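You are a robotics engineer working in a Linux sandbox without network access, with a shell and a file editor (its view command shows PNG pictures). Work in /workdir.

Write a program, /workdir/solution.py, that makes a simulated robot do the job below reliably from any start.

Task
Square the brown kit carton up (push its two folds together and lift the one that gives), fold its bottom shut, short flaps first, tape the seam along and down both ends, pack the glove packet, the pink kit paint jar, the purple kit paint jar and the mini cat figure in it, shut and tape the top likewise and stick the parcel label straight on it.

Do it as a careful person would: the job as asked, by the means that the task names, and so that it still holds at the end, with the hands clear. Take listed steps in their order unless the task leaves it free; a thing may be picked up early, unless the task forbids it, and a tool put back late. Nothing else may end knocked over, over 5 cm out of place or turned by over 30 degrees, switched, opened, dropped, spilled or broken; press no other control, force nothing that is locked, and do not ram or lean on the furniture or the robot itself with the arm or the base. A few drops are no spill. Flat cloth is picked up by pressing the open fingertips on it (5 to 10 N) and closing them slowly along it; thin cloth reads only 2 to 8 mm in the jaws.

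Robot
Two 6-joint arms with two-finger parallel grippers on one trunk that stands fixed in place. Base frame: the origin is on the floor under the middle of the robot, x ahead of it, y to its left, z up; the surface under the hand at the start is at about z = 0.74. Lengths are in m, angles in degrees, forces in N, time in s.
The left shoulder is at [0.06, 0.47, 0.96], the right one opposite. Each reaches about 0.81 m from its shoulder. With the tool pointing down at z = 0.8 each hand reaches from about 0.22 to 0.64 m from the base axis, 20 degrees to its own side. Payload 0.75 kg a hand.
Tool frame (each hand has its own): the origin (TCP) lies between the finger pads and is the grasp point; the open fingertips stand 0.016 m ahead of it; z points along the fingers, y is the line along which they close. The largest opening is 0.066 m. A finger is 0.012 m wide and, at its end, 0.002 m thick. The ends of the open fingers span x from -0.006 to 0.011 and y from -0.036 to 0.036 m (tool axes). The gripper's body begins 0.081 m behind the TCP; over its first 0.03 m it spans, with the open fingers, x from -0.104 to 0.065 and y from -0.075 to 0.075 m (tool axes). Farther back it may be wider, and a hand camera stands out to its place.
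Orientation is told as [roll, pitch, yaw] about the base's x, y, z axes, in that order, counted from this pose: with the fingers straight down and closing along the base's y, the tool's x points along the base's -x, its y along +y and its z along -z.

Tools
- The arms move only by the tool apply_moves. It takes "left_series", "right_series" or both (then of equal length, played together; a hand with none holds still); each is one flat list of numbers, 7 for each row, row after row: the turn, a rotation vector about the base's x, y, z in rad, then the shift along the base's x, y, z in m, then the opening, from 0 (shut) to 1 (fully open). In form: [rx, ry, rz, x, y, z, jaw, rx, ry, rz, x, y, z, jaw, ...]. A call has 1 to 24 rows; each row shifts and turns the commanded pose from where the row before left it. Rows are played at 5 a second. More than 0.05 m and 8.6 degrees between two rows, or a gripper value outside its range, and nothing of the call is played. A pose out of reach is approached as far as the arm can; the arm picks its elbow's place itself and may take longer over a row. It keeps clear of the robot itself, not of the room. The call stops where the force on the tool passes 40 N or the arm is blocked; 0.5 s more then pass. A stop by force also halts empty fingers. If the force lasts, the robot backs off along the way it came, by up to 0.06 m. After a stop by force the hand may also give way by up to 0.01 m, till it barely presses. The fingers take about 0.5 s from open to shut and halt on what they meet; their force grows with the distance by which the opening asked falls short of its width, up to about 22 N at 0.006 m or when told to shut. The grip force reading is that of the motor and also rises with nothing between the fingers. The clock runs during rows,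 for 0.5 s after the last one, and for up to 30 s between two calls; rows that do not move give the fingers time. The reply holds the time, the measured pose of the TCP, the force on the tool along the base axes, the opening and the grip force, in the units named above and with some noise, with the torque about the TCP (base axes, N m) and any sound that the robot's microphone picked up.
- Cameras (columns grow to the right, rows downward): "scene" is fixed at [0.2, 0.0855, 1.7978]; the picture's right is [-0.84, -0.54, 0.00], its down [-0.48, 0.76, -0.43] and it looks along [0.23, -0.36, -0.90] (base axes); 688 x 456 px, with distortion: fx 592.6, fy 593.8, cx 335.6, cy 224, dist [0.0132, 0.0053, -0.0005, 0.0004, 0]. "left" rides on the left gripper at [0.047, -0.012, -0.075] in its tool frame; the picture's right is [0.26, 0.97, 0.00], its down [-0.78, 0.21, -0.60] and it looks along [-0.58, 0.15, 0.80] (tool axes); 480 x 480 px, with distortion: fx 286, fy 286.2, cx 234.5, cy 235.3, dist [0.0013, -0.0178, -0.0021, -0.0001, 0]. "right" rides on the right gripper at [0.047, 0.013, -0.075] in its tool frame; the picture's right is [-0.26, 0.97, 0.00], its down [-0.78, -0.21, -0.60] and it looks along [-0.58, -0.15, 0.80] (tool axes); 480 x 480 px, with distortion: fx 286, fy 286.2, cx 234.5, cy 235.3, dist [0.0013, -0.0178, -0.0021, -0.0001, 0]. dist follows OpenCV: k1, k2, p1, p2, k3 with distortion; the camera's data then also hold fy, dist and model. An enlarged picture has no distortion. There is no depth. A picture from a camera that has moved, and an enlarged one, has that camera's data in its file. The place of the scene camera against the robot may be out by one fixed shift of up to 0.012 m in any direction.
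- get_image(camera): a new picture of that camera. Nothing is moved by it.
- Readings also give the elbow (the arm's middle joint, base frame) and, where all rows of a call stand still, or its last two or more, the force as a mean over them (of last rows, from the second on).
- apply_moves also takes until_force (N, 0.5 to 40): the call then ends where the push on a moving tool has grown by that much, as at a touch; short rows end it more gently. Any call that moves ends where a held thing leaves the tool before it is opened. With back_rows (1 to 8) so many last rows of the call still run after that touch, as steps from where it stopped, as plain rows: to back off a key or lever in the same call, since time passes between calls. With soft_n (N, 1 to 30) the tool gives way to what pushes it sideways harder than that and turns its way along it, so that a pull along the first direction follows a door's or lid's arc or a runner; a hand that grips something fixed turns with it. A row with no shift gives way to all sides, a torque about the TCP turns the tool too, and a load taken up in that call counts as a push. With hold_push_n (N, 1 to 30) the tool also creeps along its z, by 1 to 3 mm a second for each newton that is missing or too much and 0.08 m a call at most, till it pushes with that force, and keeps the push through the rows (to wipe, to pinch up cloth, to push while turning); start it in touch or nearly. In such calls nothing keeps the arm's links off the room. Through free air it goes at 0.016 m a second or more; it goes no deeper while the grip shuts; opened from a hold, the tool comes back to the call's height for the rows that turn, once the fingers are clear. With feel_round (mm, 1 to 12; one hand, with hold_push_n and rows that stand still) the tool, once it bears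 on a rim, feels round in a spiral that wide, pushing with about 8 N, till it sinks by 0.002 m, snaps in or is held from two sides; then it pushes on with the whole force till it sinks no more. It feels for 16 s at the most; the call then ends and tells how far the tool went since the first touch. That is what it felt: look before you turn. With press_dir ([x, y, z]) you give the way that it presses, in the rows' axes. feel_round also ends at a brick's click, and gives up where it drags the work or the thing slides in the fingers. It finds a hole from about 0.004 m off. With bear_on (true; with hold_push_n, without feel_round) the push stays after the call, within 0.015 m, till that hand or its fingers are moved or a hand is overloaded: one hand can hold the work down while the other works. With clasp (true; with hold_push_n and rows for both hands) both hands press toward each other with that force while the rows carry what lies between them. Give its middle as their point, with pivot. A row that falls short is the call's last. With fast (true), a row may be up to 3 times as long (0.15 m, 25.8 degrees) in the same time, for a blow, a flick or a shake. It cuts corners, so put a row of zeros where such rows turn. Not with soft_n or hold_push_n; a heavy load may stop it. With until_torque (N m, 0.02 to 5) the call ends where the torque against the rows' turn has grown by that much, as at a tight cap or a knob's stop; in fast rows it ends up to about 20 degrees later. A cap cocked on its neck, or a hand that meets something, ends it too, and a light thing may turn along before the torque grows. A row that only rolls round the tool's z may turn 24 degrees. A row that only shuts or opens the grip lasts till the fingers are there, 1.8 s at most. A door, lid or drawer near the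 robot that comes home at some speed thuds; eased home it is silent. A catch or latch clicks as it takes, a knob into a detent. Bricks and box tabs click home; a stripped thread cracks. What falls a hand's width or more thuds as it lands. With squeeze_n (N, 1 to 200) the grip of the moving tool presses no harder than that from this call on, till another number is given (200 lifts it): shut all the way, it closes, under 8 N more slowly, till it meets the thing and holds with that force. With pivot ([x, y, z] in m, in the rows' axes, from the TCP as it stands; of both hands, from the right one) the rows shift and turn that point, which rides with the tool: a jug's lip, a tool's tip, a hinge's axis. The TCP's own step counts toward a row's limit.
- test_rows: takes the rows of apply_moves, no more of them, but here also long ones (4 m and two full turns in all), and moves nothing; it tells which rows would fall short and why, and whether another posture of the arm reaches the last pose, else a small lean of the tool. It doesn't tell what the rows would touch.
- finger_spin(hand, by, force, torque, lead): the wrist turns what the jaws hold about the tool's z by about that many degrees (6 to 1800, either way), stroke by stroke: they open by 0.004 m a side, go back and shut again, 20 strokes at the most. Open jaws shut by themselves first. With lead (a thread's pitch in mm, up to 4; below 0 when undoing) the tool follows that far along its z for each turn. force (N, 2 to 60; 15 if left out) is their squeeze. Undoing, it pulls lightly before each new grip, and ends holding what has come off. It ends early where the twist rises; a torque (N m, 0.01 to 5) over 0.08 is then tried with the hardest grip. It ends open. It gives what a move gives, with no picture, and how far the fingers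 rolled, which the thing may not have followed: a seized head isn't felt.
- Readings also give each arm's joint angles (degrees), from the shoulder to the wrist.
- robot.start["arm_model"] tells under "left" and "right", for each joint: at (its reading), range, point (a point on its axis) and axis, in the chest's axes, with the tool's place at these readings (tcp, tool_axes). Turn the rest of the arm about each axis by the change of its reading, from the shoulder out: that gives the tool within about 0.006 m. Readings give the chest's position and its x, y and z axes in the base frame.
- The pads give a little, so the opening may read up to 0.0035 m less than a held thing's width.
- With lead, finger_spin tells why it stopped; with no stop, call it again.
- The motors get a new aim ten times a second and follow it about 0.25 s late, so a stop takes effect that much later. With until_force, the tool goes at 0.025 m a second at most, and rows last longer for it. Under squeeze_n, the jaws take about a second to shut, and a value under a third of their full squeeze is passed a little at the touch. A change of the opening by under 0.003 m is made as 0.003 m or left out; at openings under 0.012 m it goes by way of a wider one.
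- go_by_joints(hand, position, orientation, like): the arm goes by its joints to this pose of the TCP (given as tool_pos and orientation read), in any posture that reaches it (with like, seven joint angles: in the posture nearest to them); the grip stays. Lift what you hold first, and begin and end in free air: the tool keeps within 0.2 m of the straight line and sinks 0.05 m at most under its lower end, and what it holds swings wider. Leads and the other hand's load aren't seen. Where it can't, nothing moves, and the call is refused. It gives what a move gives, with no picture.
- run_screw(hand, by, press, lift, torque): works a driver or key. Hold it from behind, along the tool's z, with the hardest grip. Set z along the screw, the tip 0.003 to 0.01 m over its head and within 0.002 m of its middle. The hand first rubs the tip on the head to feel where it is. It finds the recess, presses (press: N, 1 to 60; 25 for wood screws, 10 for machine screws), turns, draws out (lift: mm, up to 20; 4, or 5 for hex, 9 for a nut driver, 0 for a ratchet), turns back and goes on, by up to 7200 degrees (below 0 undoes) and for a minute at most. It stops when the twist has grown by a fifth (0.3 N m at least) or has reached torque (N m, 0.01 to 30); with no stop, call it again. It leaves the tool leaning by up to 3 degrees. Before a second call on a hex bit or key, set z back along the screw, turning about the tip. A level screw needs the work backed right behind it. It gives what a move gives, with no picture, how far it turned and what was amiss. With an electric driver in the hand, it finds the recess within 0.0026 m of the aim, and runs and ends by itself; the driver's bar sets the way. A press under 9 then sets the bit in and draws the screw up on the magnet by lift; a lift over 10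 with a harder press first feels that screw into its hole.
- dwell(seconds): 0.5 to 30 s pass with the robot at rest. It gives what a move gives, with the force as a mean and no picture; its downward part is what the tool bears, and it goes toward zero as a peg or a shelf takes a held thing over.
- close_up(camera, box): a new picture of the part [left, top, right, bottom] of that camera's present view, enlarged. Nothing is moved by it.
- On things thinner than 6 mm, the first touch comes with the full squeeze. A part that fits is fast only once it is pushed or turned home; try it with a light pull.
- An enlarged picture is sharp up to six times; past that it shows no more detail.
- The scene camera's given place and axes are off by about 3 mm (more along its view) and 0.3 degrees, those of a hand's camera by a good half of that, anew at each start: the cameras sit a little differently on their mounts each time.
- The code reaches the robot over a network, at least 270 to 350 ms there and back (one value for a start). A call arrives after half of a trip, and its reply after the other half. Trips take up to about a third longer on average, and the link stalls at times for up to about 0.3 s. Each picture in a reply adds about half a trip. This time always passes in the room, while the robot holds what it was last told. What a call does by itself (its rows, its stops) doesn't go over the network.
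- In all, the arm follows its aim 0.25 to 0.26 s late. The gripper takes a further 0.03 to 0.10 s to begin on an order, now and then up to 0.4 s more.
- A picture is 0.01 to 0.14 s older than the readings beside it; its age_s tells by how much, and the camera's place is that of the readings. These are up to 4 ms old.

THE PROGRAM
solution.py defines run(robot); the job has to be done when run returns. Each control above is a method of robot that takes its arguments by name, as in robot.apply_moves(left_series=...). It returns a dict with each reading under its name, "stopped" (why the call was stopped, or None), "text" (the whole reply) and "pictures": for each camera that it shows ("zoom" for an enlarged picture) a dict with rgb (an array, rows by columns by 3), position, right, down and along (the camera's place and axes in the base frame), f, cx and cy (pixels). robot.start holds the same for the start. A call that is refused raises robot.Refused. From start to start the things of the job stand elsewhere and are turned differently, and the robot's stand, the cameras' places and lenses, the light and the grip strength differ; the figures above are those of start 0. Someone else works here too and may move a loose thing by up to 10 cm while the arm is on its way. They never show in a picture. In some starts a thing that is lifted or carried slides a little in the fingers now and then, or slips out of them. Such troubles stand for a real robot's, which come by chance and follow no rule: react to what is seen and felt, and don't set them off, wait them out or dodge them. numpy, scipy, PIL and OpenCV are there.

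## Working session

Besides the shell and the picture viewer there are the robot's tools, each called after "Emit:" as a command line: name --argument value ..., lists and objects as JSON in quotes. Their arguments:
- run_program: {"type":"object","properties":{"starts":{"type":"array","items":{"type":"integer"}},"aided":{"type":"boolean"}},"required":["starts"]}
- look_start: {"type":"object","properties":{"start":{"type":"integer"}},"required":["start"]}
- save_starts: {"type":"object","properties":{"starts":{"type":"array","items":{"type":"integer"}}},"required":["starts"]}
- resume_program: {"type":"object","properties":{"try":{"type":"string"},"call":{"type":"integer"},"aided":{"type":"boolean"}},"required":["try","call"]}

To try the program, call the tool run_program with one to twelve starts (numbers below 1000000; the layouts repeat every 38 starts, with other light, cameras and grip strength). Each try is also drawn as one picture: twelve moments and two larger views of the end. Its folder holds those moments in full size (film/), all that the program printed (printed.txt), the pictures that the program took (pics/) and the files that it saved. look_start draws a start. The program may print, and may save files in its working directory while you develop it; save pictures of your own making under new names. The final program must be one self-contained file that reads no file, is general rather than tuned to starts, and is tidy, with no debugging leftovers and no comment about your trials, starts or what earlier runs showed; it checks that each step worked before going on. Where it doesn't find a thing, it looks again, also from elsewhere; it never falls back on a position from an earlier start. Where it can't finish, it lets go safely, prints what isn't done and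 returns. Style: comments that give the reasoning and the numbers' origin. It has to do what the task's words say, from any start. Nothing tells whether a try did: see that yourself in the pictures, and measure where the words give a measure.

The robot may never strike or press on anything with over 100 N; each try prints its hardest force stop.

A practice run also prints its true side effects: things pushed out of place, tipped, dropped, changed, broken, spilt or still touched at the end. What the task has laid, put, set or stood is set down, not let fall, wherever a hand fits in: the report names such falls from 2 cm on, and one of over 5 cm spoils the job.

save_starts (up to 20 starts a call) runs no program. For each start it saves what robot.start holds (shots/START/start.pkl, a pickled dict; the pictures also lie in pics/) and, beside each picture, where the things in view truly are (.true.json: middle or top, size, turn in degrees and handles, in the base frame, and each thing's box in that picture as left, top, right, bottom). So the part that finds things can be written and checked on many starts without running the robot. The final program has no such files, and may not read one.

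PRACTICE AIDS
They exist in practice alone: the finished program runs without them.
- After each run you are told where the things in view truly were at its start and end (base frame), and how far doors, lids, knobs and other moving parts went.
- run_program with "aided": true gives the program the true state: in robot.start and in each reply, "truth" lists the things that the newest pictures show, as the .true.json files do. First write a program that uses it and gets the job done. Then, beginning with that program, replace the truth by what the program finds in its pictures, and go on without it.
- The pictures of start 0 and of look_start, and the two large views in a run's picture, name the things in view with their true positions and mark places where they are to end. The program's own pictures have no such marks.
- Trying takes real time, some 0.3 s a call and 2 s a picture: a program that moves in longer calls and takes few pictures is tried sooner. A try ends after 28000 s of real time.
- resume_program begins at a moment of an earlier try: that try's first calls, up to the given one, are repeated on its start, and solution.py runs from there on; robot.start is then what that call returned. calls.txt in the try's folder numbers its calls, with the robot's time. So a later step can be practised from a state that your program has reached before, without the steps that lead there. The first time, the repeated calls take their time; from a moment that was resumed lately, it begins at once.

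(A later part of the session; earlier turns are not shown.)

```bash
cd /workdir; wc -l src/*.py; cat src/k_job.py; cat src/x_dev.py
```

```text
   279 src/a_geom.py
   287 src/b_motion.py
   281 src/c_vision.py
    88 src/d_carton.py
   283 src/e_eyes.py
   127 src/f_sight.py
   234 src/g_fold.py
   158 src/h_pack.py
   203 src/i_tape.py
   236 src/j_open.py
   242 src/k_job.py
   178 src/x_dev.py
  2596 total
# ---------------------------------------------------------------- the job
# The gun reaches both ends and the seam only with the carton near one place and heading. It is
# turned over where both hands meet its long walls head on, and packed where the left hand
# comes down into it upright.

TAPING = (0.36, -0.115, 125)
CLASP = 0.078  # how far below the shut bottom the hands hold the carton: level with its weight
LABEL_LENGTH, LABEL_SPOT = 0.114, vec(0, -0.032, BOARD)  # beside the seam, as the leaflet shows

LABEL = LOOKS[FEEDER][2][:2]


class Job(Opener):
    def short_shut(self, *names, spare=0):
        """The long flaps jam on short ones that rest at 86 degrees or less."""
        return min(self.box.flaps[name] for name in names) > 88 + spare

    def begin_bottom(self):
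        if isinstance(self.box, Tube):
            self.stand_up(standing(max(0.335, self.front + 0.065), -0.07, UPSIDE_DOWN, 92))
        else:
            self.pinch('right', 'left')
        if self.box.flaps['near'] < 30:
            # Pushed next to the wall that is held, the first flap squares the carton instead of shearing it.
            self.box.frame = self.box.frame @ pose(-X * sin(self.box.skew) * WIDTH / 2)
            self.box.skew = 0
            # The held flap is bent outward, or the short one would jam on it as the carton gives.
            self.move({'right': self.box.hinge('left', -8) @ inv(self.box.hinge('left', self.box.flaps['left'])) @ self.right.goal})
            self.box.flaps['left'] = -8
            self.fold('left', 'near', [0, 15, 30, 45, 60, 75, 90, 100], 0.063, (15, 5), -0.055 * Y)
        self.fold_short('left', 'near', 162, -0.03 * Y)
        self.let_go('right')
        self.box.flaps['left'] = 0

    def shut_bottom(self):
        def far():
            self.pinch('left', 'right', leans=(-24, -12, -34))
            self.fold_short('right', 'far', 157)
            self.let_go('left')

        # The first flap comes back up by 10 degrees when the second one is pressed in.
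        self.insist(self.begin_bottom, lambda: isinstance(self.box, Box) and self.short_shut('near', spare=8), 'a short bottom flap does not stay shut')
        self.insist(far, lambda: self.short_shut('far'), 'a short bottom flap does not stay shut')

    def station(self, z):
        """The place for taping, as near the middle as the things on the table let the carton turn."""
        x, ring = max(TAPING[0], self.front + 0.09), 0.142 * RING
        places = [standing(x - nearer, TAPING[1] - aside, z, TAPING[2]) for aside in (0, 0.015, 0.03, 0.05) for nearer in (0, 0.015)]
        return max(places, key=lambda K: min(gap(ring + (*K[:2, 3], TABLE + 0.03), self.things()), 0.01))

    def tape_end(self, station):
        def step():
            self.place_box(station, within=0.04)
            self.take_gun()
            if not (self.seam_taped() and laid):
                self.tape()
                laid.append(True)
            self.return_gun()

        laid = []
        self.insist(step, lambda: self.seam_taped() and laid and self.gun_home is None, 'the tape does not hold', 4)

    def seal(self):
        """The gun only works up the end that is far from the left arm. So the carton is turned
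        round after one strip, and a second one laps over the first."""
        station = self.station(self.box.frame[2, 3])
        self.insist(lambda: (self.place_box(station), self.fold_long()), lambda: min(self.box.flaps[name] for name in LONG) > 37,
                    'the long flaps do not fold', **dict.fromkeys(LONG, range(-70, 80, 4)))
        self.tape_end(station)
        self.box.frame = self.box.frame @ pose(R=rot(Z, 180))
        self.tape_end(station)

    def clasp(self, side, frame, pitch, off):
        """The open tool with its fingertips on a long wall; frame lies between the two hands."""
        out = SIDES[side][0]
        return frame @ fingers(out * (WIDTH / 2 + BOARD + off), -out * cos(pitch) - Z * sin(pitch), X if side == 'left' else -X)

    def flip_stations(self, frame):
        """The frames between the hands as the carton goes over, each with the fingers' pitch. They
        always point down by 12 degrees at the table, to keep the hands off it, and never by more."""
        start = frame @ pose(-CLASP * Z)
        (x, y), yaw = frame[:2, 3], heading(frame[:3, 0])
        middle = standing(x + 0.02, y, 0.92, yaw)
        end = standing(x + 0.01, y, UPRIGHT - HEIGHT + CLASP + 0.008, yaw) @ pose(R=rot(Y, 180))
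        rolls = [(middle @ pose(R=rot(Y, roll)), 12 * cos(roll)) for roll in range(0, 181, 15)]
        return [(start, 12), (shifted(start, 0.02 * Z), 12)] + rolls + [(end, -12)]

    def approach(self, side, frame):
        return [self.clasp(side, frame @ pose((rise - CLASP) * Z), 12, 0.02) for rise in (0.07, 0)]

    def flip_room(self, frame):
        stations = self.flip_stations(frame)
        paths = {side: self.approach(side, frame) + [self.clasp(side, *station, 0) for station in stations[3::3]]
                 + [self.clasp(side, *stations[-1], 0.03)] for side in HANDS}
        return min(self.rate(side, [path], self.things(), 0.06)[0] for side, path in paths.items())

    def swivel(self):
        def step():
            places = [standing(x, y, UPSIDE_DOWN, yaw) for yaw in (178, 190) for x in (0.38, 0.36, 0.34) for y in (-0.12, -0.14)]
            if max(map(self.flip_room, places)) < 0.008:
                self.park_gun()
            self.slide_box(max(places, key=lambda K: min(self.flip_room(K), 0.015)))

        self.insist(step, lambda: abs(wrap(heading(self.box.frame[:3, 0]) - 184)) < 16 and self.flip_room(self.box.frame) > 0.004,
                    'there is no room to turn the carton over', 5)

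    def flip(self):
        stations = self.flip_stations(self.box.frame)
        for side in HANDS:
            self.travel(side, self.approach(side, self.box.frame)[0], self.around(), 0.06)
        self.move({side: self.approach(side, self.box.frame)[1] for side in HANDS})
        self.settle(*HANDS)
        self.move({side: self.clasp(side, *stations[0], -0.009) for side in HANDS}, speed=0.04)
        self.move({side: [self.clasp(side, *station, -0.009) for station in stations[1:]] for side in HANDS}, speed=0.08, turn=25)
        self.lower(HANDS, 2.5, 0.02)
        self.move({side: self.clasp(side, shifted(stations[-1][0], -0.006 * Z), -12, 0.03) for side in HANDS}, speed=0.04)
        self.box = Box(standing(*stations[-1][0][:2, 3], UPRIGHT, heading(self.box.frame[:3, 0])))
        self.find_box()

    def fill(self):
        self.insist(self.splay, lambda: max(self.box.flaps[name] for name in LONG) < -35, 'the long flaps do not hang outward',
                    **dict.fromkeys(LONG, range(-72, 5, 4)))
        taping = self.station(UPRIGHT)
        self.place_box(taping, standing(max(0.315, self.front + 0.055), -0.035, UPRIGHT, 90))
        self.pack()
        self.place_box(taping)

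    def shut_top(self):
        def step():
            self.pinch('left', 'left')
            for name in ('far', 'near'):
                if not self.short_shut(name):
                    self.fold_short('right', name, 152)
            self.let_go('left')

        self.insist(step, lambda: self.short_shut('far', 'near'), 'a short top flap does not stay shut')

    def on_label(self, frame, tilt, sign, aside, hanging):
        """The left tool on the free end of a label that runs along the frame's y. A hanging label
        follows the pads, so the fingers are then turned aside within their plane."""
        T = frame @ fingers(0 * X, Y * cos(tilt) - Z * sin(tilt), sign * Z)
        return turned(T, sign * T[:3, 1] if hanging else Z, aside, frame[:3, 3])

    def take_label(self):
        """Peels the label off by the end that juts out, and holds it over the carton."""
        def path(*way):
            T = self.on_label(self.places[FEEDER] @ pose((0, 0.016 - LABEL_LENGTH / 2, 0)), *way, False)
            return [shifted(T, -0.045 * T[:3, 2]), T]

        def can_lay(way):
            self.label_hold = way[1:]
            poses = [self.laying(32, 20, up=0.04), self.laying(1, 26), self.laying(1, 26, up=0.03, back=0.09)]
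            return self.rate('left', [poses], self.things())[0] > 0.003

        for attempt in range(5):
            groups = [list(filter(can_lay, product((20, 30), (1, -1), [aside]))) for aside in (0, -20, 20, -40, 40, -60)]
            if not attempt and max(self.rate('left', [path(*way) for way in group], self.around([FEEDER]), 0.025)[0] for group in groups) < 0.004:
                self.place_box(self.station(UPRIGHT), within=0.012)
                continue
            way = self.prefer('left', path, groups, self.around([FEEDER]), 0.025)
            self.travel('left', path(*way)[0], self.around(), 0.025)
            if self.check_place(None, FEEDER) is None:
                continue
            self.move({'left': path(*way)[0]})
            self.settle('left')
            self.descend('left', path(*way)[1], 0.04)
            self.grip('left', 0, rest=3, squeeze_n=200)
            self.shift('left', 0.06 * (Z - self.places[FEEDER][:3, 1]), speed=0.04)
            self.shift('left', 0.08 * Z)
            self.label_hold = way[1:]
            self.travel('left', self.laying(32, 20, up=0.04), self.around())
            feeder = self.places[FEEDER][:3, 3]
            if self.match(FEEDER, [self.look_down(feeder, 0.13)], feeder, 0.02)[0] < SURE[FEEDER]:
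                return
        raise Trouble('the label does not come off its feeder')

    def laying(self, angle, tilt, radius=0.096, up=0.0, back=0.0):
        """The left tool with the label rising at that angle from where its far end belongs."""
        tip = LABEL_SPOT + vec(radius * cos(angle) + back - LABEL_LENGTH / 2, 0, radius * sin(angle) + 0.003 + up)
        return self.on_label(self.box.frame @ standing(*tip, 90), tilt, *self.label_hold, True)

    def stick_label(self):
        """The label hangs by 35 degrees, so its far end touches first and it is laid down about that.
        The right hand holds it while the left one draws its finger from the glue, and presses it on."""
        def dab(lean, aside, turn, x, rise):
            return self.box.frame @ fingers(LABEL_SPOT + vec(x, 0, rise), -(Z + Y * tan(lean) - X * tan(aside)), rot(Z, turn) @ X)

        self.settle('left')
        self.move({'left': [self.laying(*step) for step in ((32, 20, 0.094), (20, 22, 0.095), (10, 24), (1, 26))]}, speed=0.035)
        way = self.best('right', lambda *way: [dab(*way, -0.02, 0.04), dab(*way, -0.02, 0.015)],
                        product((10, 25, 35), (0, 15, 30), range(0, 360, 45)), self.around(LONG))
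        self.travel('right', dab(*way, -0.02, 0.03), self.around(), 0)
        self.settle('right')
        self.move({'right': dab(*way, -0.02, -0.008)}, speed=0.04)
        self.grip('left', 0.012, rest=2)
        self.move({'left': [self.laying(1, 26, up=0.007, back=back) for back in (0.012, 0.03)]}, speed=0.02)
        self.move({'left': self.laying(1, 26, up=0.03, back=0.09)})
        presses = [(x, rise) for x in (0.015, 0.045, -0.045) for rise in (0.015, -0.008, 0.015)]
        self.move({'right': [dab(*way, *spot) for spot in [(-0.02, 0.015)] + presses + [(-0.045, 0.05)]]}, speed=0.04)
        self.find_box()
        self.check_label()

    def check_label(self):
        spot = self.box.frame @ standing(*LABEL_SPOT, 90)
        score = lambda T: likeness([self.overview], LABEL, T)[0]
        label = refine(score, max((slid(spot, p) for p in product(*[(-0.012, -0.006, 0, 0.006, 0.012)] * 2, (-8, 0, 8))), key=score), 3)
        if score(label) < 0.25 or abs(wrap(heading(label[:3, 0]) - heading(spot[:3, 0]))) > 6:
            raise Trouble('the label is not seen to lie straight on the carton')
        return score(label), label

    def give_up(self):
        """Sets down what the hands hold and takes them out of the way, as far as that can be done."""
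        def set_down():
            for side, arm in self.arms.items():
                if len(arm.load) and (side == 'left' or self.gun_home is None):
                    self.lower([side], 2, 0.25)
                    self.release(side, OPENING)

        for step in (set_down, self.withdraw, self.put_back, lambda: self.go_home(*HANDS)):
            with suppress(Exception):
                step()


def run(robot):
    job = Job(robot)
    stages = [('finding the things', [job.survey]),
              ('squaring the carton up', [job.make_room, job.square_up]),
              ('folding its bottom shut', [job.shut_bottom]),
              ('taping the bottom', [job.seal]),
              ('packing the four things', [job.swivel, job.flip, job.fill]),
              ('shutting and taping the top', [job.shut_top, job.seal]),
              ('putting back what was moved aside', [job.put_back]),
              ('sticking the label on straight', [job.take_label, job.stick_label])]
    for done, (_, steps) in enumerate(stages):
        try:
            for step in steps:
                step()
        except Exception as trouble:  # whatever the cause, the hands have to let go
            job.give_up()
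            print(f"Stopped: {trouble}. Not done: {', '.join(name for name, _ in stages[done:])}.")
            return
    print('The carton is packed, taped and labelled.')
import pickle,warnings,base64,itertools,zlib,sys,traceback
TOPCLASS=[c for c in list(globals().values()) if isinstance(c,type) and issubclass(c,Body)][-1]
warnings.simplefilter('ignore')
V=vec; P=itertools.product
def r3(v,n=3): return np.round(np.asarray(v,float),n).tolist() if n else np.round(v).astype(int).tolist()
def mm(v): return r3(np.asarray(v)*1e3,0)
def log(*a):
    with open('log.txt','a') as f: print(*a,file=f)
def freeze(o):
    n=type(o).__name__
    if n=='View': return ('@',n,dict(K=o.K,given=o.given,T=o.T,free=np.ones(o.free.shape,np.uint8),side=None))
    if n in ('Arm','Tube','Box'): return ('@',n,freeze(o.__dict__))
    return {k:freeze(v) for k,v in o.items()} if isinstance(o,dict) else o
def thaw(o):
    if isinstance(o,tuple) and len(o)==3 and isinstance(o[0],str) and o[0]=='@':
        n=object.__new__(globals()[o[1]]); n.__dict__.update(thaw(o[2])); return n
    return {k:thaw(v) for k,v in o.items()} if isinstance(o,dict) else o
def true_tube(T):
    """T: name -> truth entry. The flat frame (6 dof) and the angle."""
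    g=lambda k:T.get('brown kit carton '+k); W=[g(w+' wall')['now'] if w!='back' else 180-g('back wall')['now'] for w in ('left','right','back') if g(w+' wall')]
    if not W: return None
    a=np.mean(W); u=V(cos(a),0,sin(a)); n=V(-sin(a),0,cos(a)); M={'front':V(0.11,0,BOARD),'back':V(0.11,0,BOARD)+0.15*u,'left':V(0,0,BOARD)+0.075*u,'right':V(0.22,0,BOARD)+0.075*u}
    O={'back':Z,'left':n,'right':-n}; A=[];B=[]
    for w,p in M.items():
        h=0.051 if w in ('front','back') else 0.047
        for end,s in (('top',1),('bottom',-1)):
            t=g(f'{w} {end} flap')
            if t: A.append(p+s*h*Y); B.append(t['pivot'])
        t=g(w+' wall')
        if t: A.append(p+O[w]*BOARD/2); B.append(t['centre'])
    if 'brown kit carton' in T: A.append(M['front']-Z*BOARD/2); B.append(T['brown kit carton']['centre'])
    if len(A)<4: return None
    A,B=np.array(A),np.array(B); R=Rotation.align_vectors(B-B.mean(0),A-A.mean(0))[0].as_matrix()
    return Tube(pose(B.mean(0)-R@A.mean(0),R),a)
def true_box(T,like,gauge):
    t=true_tube(T)
    if t is None: return None
    t.frame=gauge@t.frame
    if isinstance(like,Tube): return t
    b=t.as_box(); end='bottom'
    if b.frame[2,2]<0: b.frame=b.frame@pose((0,0,-HEIGHT),rot(Y,180)); b.skew=-b.skew; end='top'
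    if b.frame[:3,0]@like.frame[:3,0]<0: b.frame=b.frame@pose(R=rot(Z,180))
    b.flaps=dict(like.flaps); b.seen=[]
    for w in ('front','back','left','right'):
        f=T.get(f'brown kit carton {w} {end} flap')
        if f: k=min(SIDES,key=lambda k:norm(b.hinge(k,0)[:3,3]-at(gauge,f['pivot']))); b.flaps[k]=f['now']; b.seen.append(k)
    return b
def show(b):
    if b is None: return 'none'
    K=b.frame; s=f"{mm(K[:3,3])} h{heading(K[:3,0]):.1f}"+(f" tilt{np.degrees(np.arccos(min(K[2,2],1))):.0f}" if K[2,2]<0.9995 else '')
    return s+(f" a{b.angle:.1f}" if isinstance(b,Tube) else f" sk{b.skew:.1f} "+' '.join(f"{k[0]}{v:.0f}{'' if k in getattr(b,'seen',SIDES) else '?'}" for k,v in b.flaps.items()))
class Bot(TOPCLASS):
    cheat=False; verbose=False
    def __init__(s,robot,states=()):
        st=[x for x in states if abs(x['t']-robot.start['t'])<0.02] or ([min(states,key=lambda x:np.abs(x['arms']['left'][2]['q']-np.delete(robot.start['left_joint angles'],2)).sum())] if states and robot.start['t']>0 else [])
        if st:
            s.__dict__.update(thaw(st[0])); s.robot=robot; s.left,s.right=s.arms['left'],s.arms['right']; log('resumed',s.n); s.__dict__.setdefault('homes',{h:s.choose_home(h) for h in HANDS})
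        else:
            s.n=0; s.t=0; s.truth={}; s.now={}; s.gauge=np.eye(4); s.done=[]; s.tag=''; TOPCLASS.__init__(s,robot); s.note(robot.start)
    def ck(s,name):
        pickle.dump(freeze({k:v for k,v in s.__dict__.items() if k not in ('robot','left','right','last','verbose','cheat','overview')}),open(f'ck_{name}.pkl','wb')); open('cks.txt','a').write(f'{name} {s.n} {s.t:.0f}\n')
    def note(s,r):
        if r.get('truth') and r.get('pictures'):
            s.now={}
            for t in r['truth']: s.now[t['name']+('2' if t['name'] in s.now else '')]=t
            s.truth.update(s.now)
        elif r.get('truth'):
            s.now={}
            for t in r['truth']: s.now[t['name']+('2' if t['name'] in s.now else '')]=t
    def call(s,name,**k):
        r=TOPCLASS.call(s,name,**k); s.n+=1; s.t=r.get('t',s.t); s.note(r); s.last=r
        extra=[l for l in r['text'].split('\n') if l and not l.startswith(('left_','right_','chest','t:','taken')) and 'joints allow' not in l and 'of its own' not in l and 'so far' not in l and ('heard' not in l or 'thud' in l) and l!=r['stopped']]
        if extra or r['stopped']: log(s.n,'!!',re.sub(r'stopped in|: the force on the tool passed its limit|\(the readings.*stop\)|; the commanded pose.*|hand|, approached as far as the arm can','',f"{r['stopped'] or ''} {extra or ''}"),s.where())
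        for c,p in (r.get('pictures') or {}).items():
            p=dict(p,rgb=cv2.imencode('.png',np.asarray(p['rgb'],np.uint8))[1])
            pickle.dump(dict(pic=p,cam=k.get('camera'),state=freeze({k:v for k,v in s.__dict__.items() if k in ('arms','box','places','gauge','front','left_edge','overhead_fix','mounts','mount_fix','homes')}),truth=r.get('truth'),tag=s.where()),open(f'shot_{s.n:04d}.pkl','wb'))
        return r
    def where(s):
        return '>'.join(dict.fromkeys(f.name for f in traceback.extract_stack() if hasattr(TOPCLASS,f.name) and f.name not in ('call','play','move','swing','look','look_down','find_box','best')))
    def tb(s): return true_box(s.now,s.box,s.gauge)
    def say(s,tag='',hands=HANDS):
        log(s.n,tag,*[f"{h[0].upper()}{mm(s.arms[h].lag)}w{s.arms[h].width*1e3:.1f}" for h in hands],show(s.tb()))
    def rate(s,*a,**k): s.found=TOPCLASS.rate(s,*a,**k); return s.found
    def best(s,side,make,*a,**k):
        o=TOPCLASS.best(s,side,make,*a,**k); s.rate(side,[make(*o)],*a[1:4])
        if s.verbose==1 or s.found[0]<0.004: log(s.n,'best',s.where(),side,[r3(x,2) if np.ndim(x)<2 else '.' for x in o],mm(s.found[0]))
        return o
    def trace(s,*a,**k):
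        s.tr=True; r=TOPCLASS.trace(s,*a,**k); s.tr=False; return r
    def move(s,*a,**k):
        r=TOPCLASS.move(s,*a,**k)
        print(s.n,s.where(),*[f"{h[0].upper()}{mm(s.arms[h].lag)}w{s.arms[h].width*1e3:.1f}" for h in HANDS],show(s.tb()) if s.box else '',file=open('moves.txt','a'))
        return r
    def survey(s):
        TOPCLASS.survey(s); s.call('get_image',camera='scene'); t=true_tube(s.now)
        if t: s.gauge=s.box.frame@inv(standing(*t.frame[:2,3],TABLE,heading(t.frame[:3,0])))
        log('flat',show(s.box),'gauge',mm(at(s.gauge,(0.4,-0.1,TABLE))-V(0.4,-0.1,TABLE)),f'{heading(s.gauge[:3,0]):.1f} edges {s.front:.3f} {s.left_edge:.3f}',*[f'{n[:4]}{s.off(n)}' for n in s.places if n!=LEAFLET])
    def true_place(s,name,like=None):
        like=s.places[name] if like is None else like
        key={PACKET:'glove packet',CAT:'mini cat figure',FEEDER:'parcel label',GUN:'red tape gun'}.get(name,'jar')
        L=[s.gauge@pose(t['centre'],rot(Z,t['yaw']))@pose((0.0365,0.009,0) if name==GUN else (0,0,0)) for k,t in s.now.items() if key in k and 'centre' in t]
        return min(L,key=lambda K:norm((K-like)[:3,3])) if L else None
    def off(s,name):
        K=s.true_place(name)
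        return '?' if K is None else mm((s.places[name]-K)[:2,3])+([] if 'jar' in name else [round(wrap(heading(s.places[name][:3,0])-heading(K[:3,0]),180))])
    def check_place(s,side,name):
        r=TOPCLASS.check_place(s,side,name); (r is None or s.verbose==1 or name in (GUN,FEEDER) and max(np.abs(s.off(name)) if s.off(name)!='?' else [0])>3) and log(s.n,'check',name[:4],None if r is None else 'ok',s.off(name)); return r
    def find_again(s,name):
        TOPCLASS.find_again(s,name); log(s.n,'AGAIN',name,mm(s.places[name][:3,3]),s.off(name))
    def carry(s,side,name,plan,*a):
        r=TOPCLASS.carry(s,side,name,plan,*a); (not r or s.verbose==1) and log(s.n,'carry',side,name[:4],r,mm(plan[2][:3,3]),'lean',round(np.degrees(np.arccos(min(1,-plan[0][2,2]))))); return r
    def report(s,t): log(s.n,'RETRY',t,traceback.format_exc().count('') and '>'.join(f.name for f in traceback.extract_tb(sys.exc_info()[2])[1:]))
    def find_box(s,**k):
        K=s.box.frame; est=dict(getattr(s.box,'flaps',{}))
        try: TOPCLASS.find_box(s,**k)
        finally:
            t=s.tb(); b=s.box; e=''
            if t:
                m=FLAT_MIDDLE if isinstance(b,Tube) else 0*X; d=(at(b.frame,m)-at(t.frame,m))[:2]; h=wrap(heading(b.frame[:3,0])-heading(t.frame[:3,0]))
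                if norm(d)>0.003 or abs(h)>1.2: e+=f' ERR{mm(d)},{h:.1f}'
                e+=''.join(f' {n[0]}~{b.flaps[n]:.0f}' for n in est if abs(b.flaps[n]-t.flaps[n])>5)+(f' a~{b.angle:.0f}' if not est and abs(b.angle-t.angle)>5 else '')
                d=(t.frame-K)[:2,3]; h=wrap(heading(t.frame[:3,0])-heading(K[:3,0]))
                if norm(d)>0.008 or abs(h)>3: e+=f' moved{mm(d)},{h:.0f}'
            log(s.n,s.where().replace('>insist','').split('>')[-1][:9],re.sub(r', (7[34].|91.|84.)\]',']',show(t)+e).replace(', ',','))
    def unbend(s,st,fl,*a):
        t=s.tb(); TOPCLASS.unbend(s,st,fl,*a)
        if s.verbose==1: log(s.n,'unbend',*[f'{n} est {abs(s.box.flaps[n])*1.445+17:.0f} true {t.flaps[n] if t else 0:.0f}' for n in fl.values()])
    def plan_room(s): r=TOPCLASS.plan_room(s); any(r) and log(s.n,'ROOM',r); return r
    def push_feeder(s,g,w): a=s.places[FEEDER]; TOPCLASS.push_feeder(s,g,w); a is not s.places[FEEDER] and log(s.n,'pushed',mm(at(inv(g),s.places[FEEDER][:3,3])),round(heading((inv(g)@s.places[FEEDER])[:3,0])))
    def pin_ledge(s,w,h): r=TOPCLASS.pin_ledge(s,w,h); log(s.n,'pin',*w,f'h{h*1e3:.1f} miss {r*1e3:.1f} e{s.err*1e3:.0f}',mm(s.left.lag)); return r
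    def feel_table(s,*a): s.err=TOPCLASS.feel_table(s,*a); return s.err
    def true_gun(s):
        t=s.now.get('red tape gun'); N=s.right.tcp@inv(GUN_HOLD)
        if not t: return None
        c,h=at(s.gauge,t['centre']),at(s.gauge,t['handles'][0])
        f=lambda p:np.r_[(N[:3,:3]@spin(p)@V(-.0936,-.0176,0)-(h-c))*1e3,np.degrees(np.arccos((N[:3,:3]@spin(p))[2,2]))-t['tilt'],p*0.01]
        p=least_squares(f,np.ones(3)*.1).x; R=N[:3,:3]@spin(p); s.inhand=p
        return pose(c+R@V(.0365,.009,0),R)
    def gunsay(s,tag='',face=None,file='log.txt'):
        log=lambda *a:print(*a,file=open(file,'a'))
        G=s.true_gun(); b=s.tb()
        if G is None or b is None: return log(s.n,tag,'?')
        N=s.right.tcp@inv(GUN_HOLD); p=at(inv(b.frame),at(G,ROLLER))
        if face: p=V((p-face[0])@face[1],p[1],(p-face[0])@face[2])
        log(s.n,tag,mm(p),'in hand',r3(s.inhand,0),mm(at(inv(N),at(G,ROLLER))-ROLLER),'box',mm(at(inv(s.box.frame),b.frame[:3,3])))
    def sight_gun(s):
        r=TOPCLASS.sight_gun(s); G=s.true_gun(); log(s.n,f'sight {r:.2f} droop {-np.degrees(turn_between(GUN_HOLD,s.hold))[1]:.1f}','' if G is None else f'true {s.inhand[1]:.1f}'); return r
    def roll(s,face,along,slope,off):
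        r=TOPCLASS.roll(s,face,along,slope,off); k='F' if face is END else 'S'
        if isinstance(s.verbose,str) and k in s.verbose: s.gunsay(f'{k} {along*1e3:.0f} {off*1e3:.0f} {r or ""}',face)
        s.gunsay(f'{k} {along*1e3:.0f} {off*1e3:.0f} {r or ""}',face,'rolls.txt')
        s.tag+=(' '+k if off>0.01 and s.tag[-1:]!=k else '')+''.join(f" {'' if x=='rip' else x}{along*1e3:.0f}" for x in r)
        if r and off<0.01 and 'red tape gun' in s.now and s.tb(): G=s.true_gun(); s.lat=getattr(s,'lat',[])+[(at(inv(s.tb().frame),at(G,ROLLER))[1]*1e3,s.inhand[2])]
        return r
    def seam_taped(s): r=TOPCLASS.seam_taped(s); t=s.tb(); t and r!=(t.flaps['left']>80) and log(s.n,'TAPE CHECK WRONG',r); return r
    def travel(s,side,T,boxes,width=None):
        q=s.arms[side].joints_for(T,0.005); c=1 if q is None else s.room(side,boxes,width).clearance(q)
        c<0.003 and log(s.n,'tight travel',s.where(),side,mm(c)); return TOPCLASS.travel(s,side,T,boxes,width)
    def tape(s):
        s.tag=''; s.lat=[]
        try: return TOPCLASS.tape(s)
        finally: log(s.n,'tape',re.sub(r'(?<=\d) (?=-?\d)',',',s.tag),*(['| lat,rot',r3(np.min(s.lat,0),0),r3(np.max(s.lat,0),0)] if s.lat else []))
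    def pack(s): TOPCLASS.pack(s); s.go_home(*HANDS); s.look_down(s.box.frame[:3,3],0.15); s.inbox()
    def stick_label(s):
        TOPCLASS.stick_label(s); t=s.now.get('parcel label'); K=s.tb().frame; log(s.n,'LABEL',t and (mm(at(inv(K)@s.gauge,t['centre'])),round(wrap(t['yaw']+heading(s.gauge[:3,0])-heading(K[:3,0])+90,180)-90*0),t['tilt']))
    def check_label(s): r=TOPCLASS.check_label(s); log(s.n,f'label seen {r[0]:.2f}',mm(at(inv(s.box.frame),r[1][:3,3])))
    def seal_bottom(s): s.seal()
    def seal_top(s): s.seal()
    def inbox(s):
        log(s.n,'in box',[(k[:5],mm(at(inv(s.box.frame)@s.gauge,V(*t['centre']))),round(wrap(t['yaw']-heading(s.box.frame[:3,0]),180)),t['tilt']) for k,t in s.now.items() if ('jar' in k or 'cat' in k or 'glove' in k) and 'centre' in t])
    def steps(s,*names):
        for n in names:
            if n in s.done: continue
            try: getattr(s,n)()
            except Exception as e: log('TROUBLE' if isinstance(e,Trouble) else 'ERROR',n,repr(e),'>'.join(f'{f.name}' for f in traceback.extract_tb(e.__traceback__)[1:]),'' if isinstance(e,Trouble) else traceback.extract_tb(e.__traceback__)[-1].line); s.call('get_image',camera='scene'); return False
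            s.done.append(n); s.ck(n)
        return True
ALL='survey make_room square_up shut_bottom seal_bottom swivel flip fill shut_top seal_top put_back take_label stick_label'.split()
```

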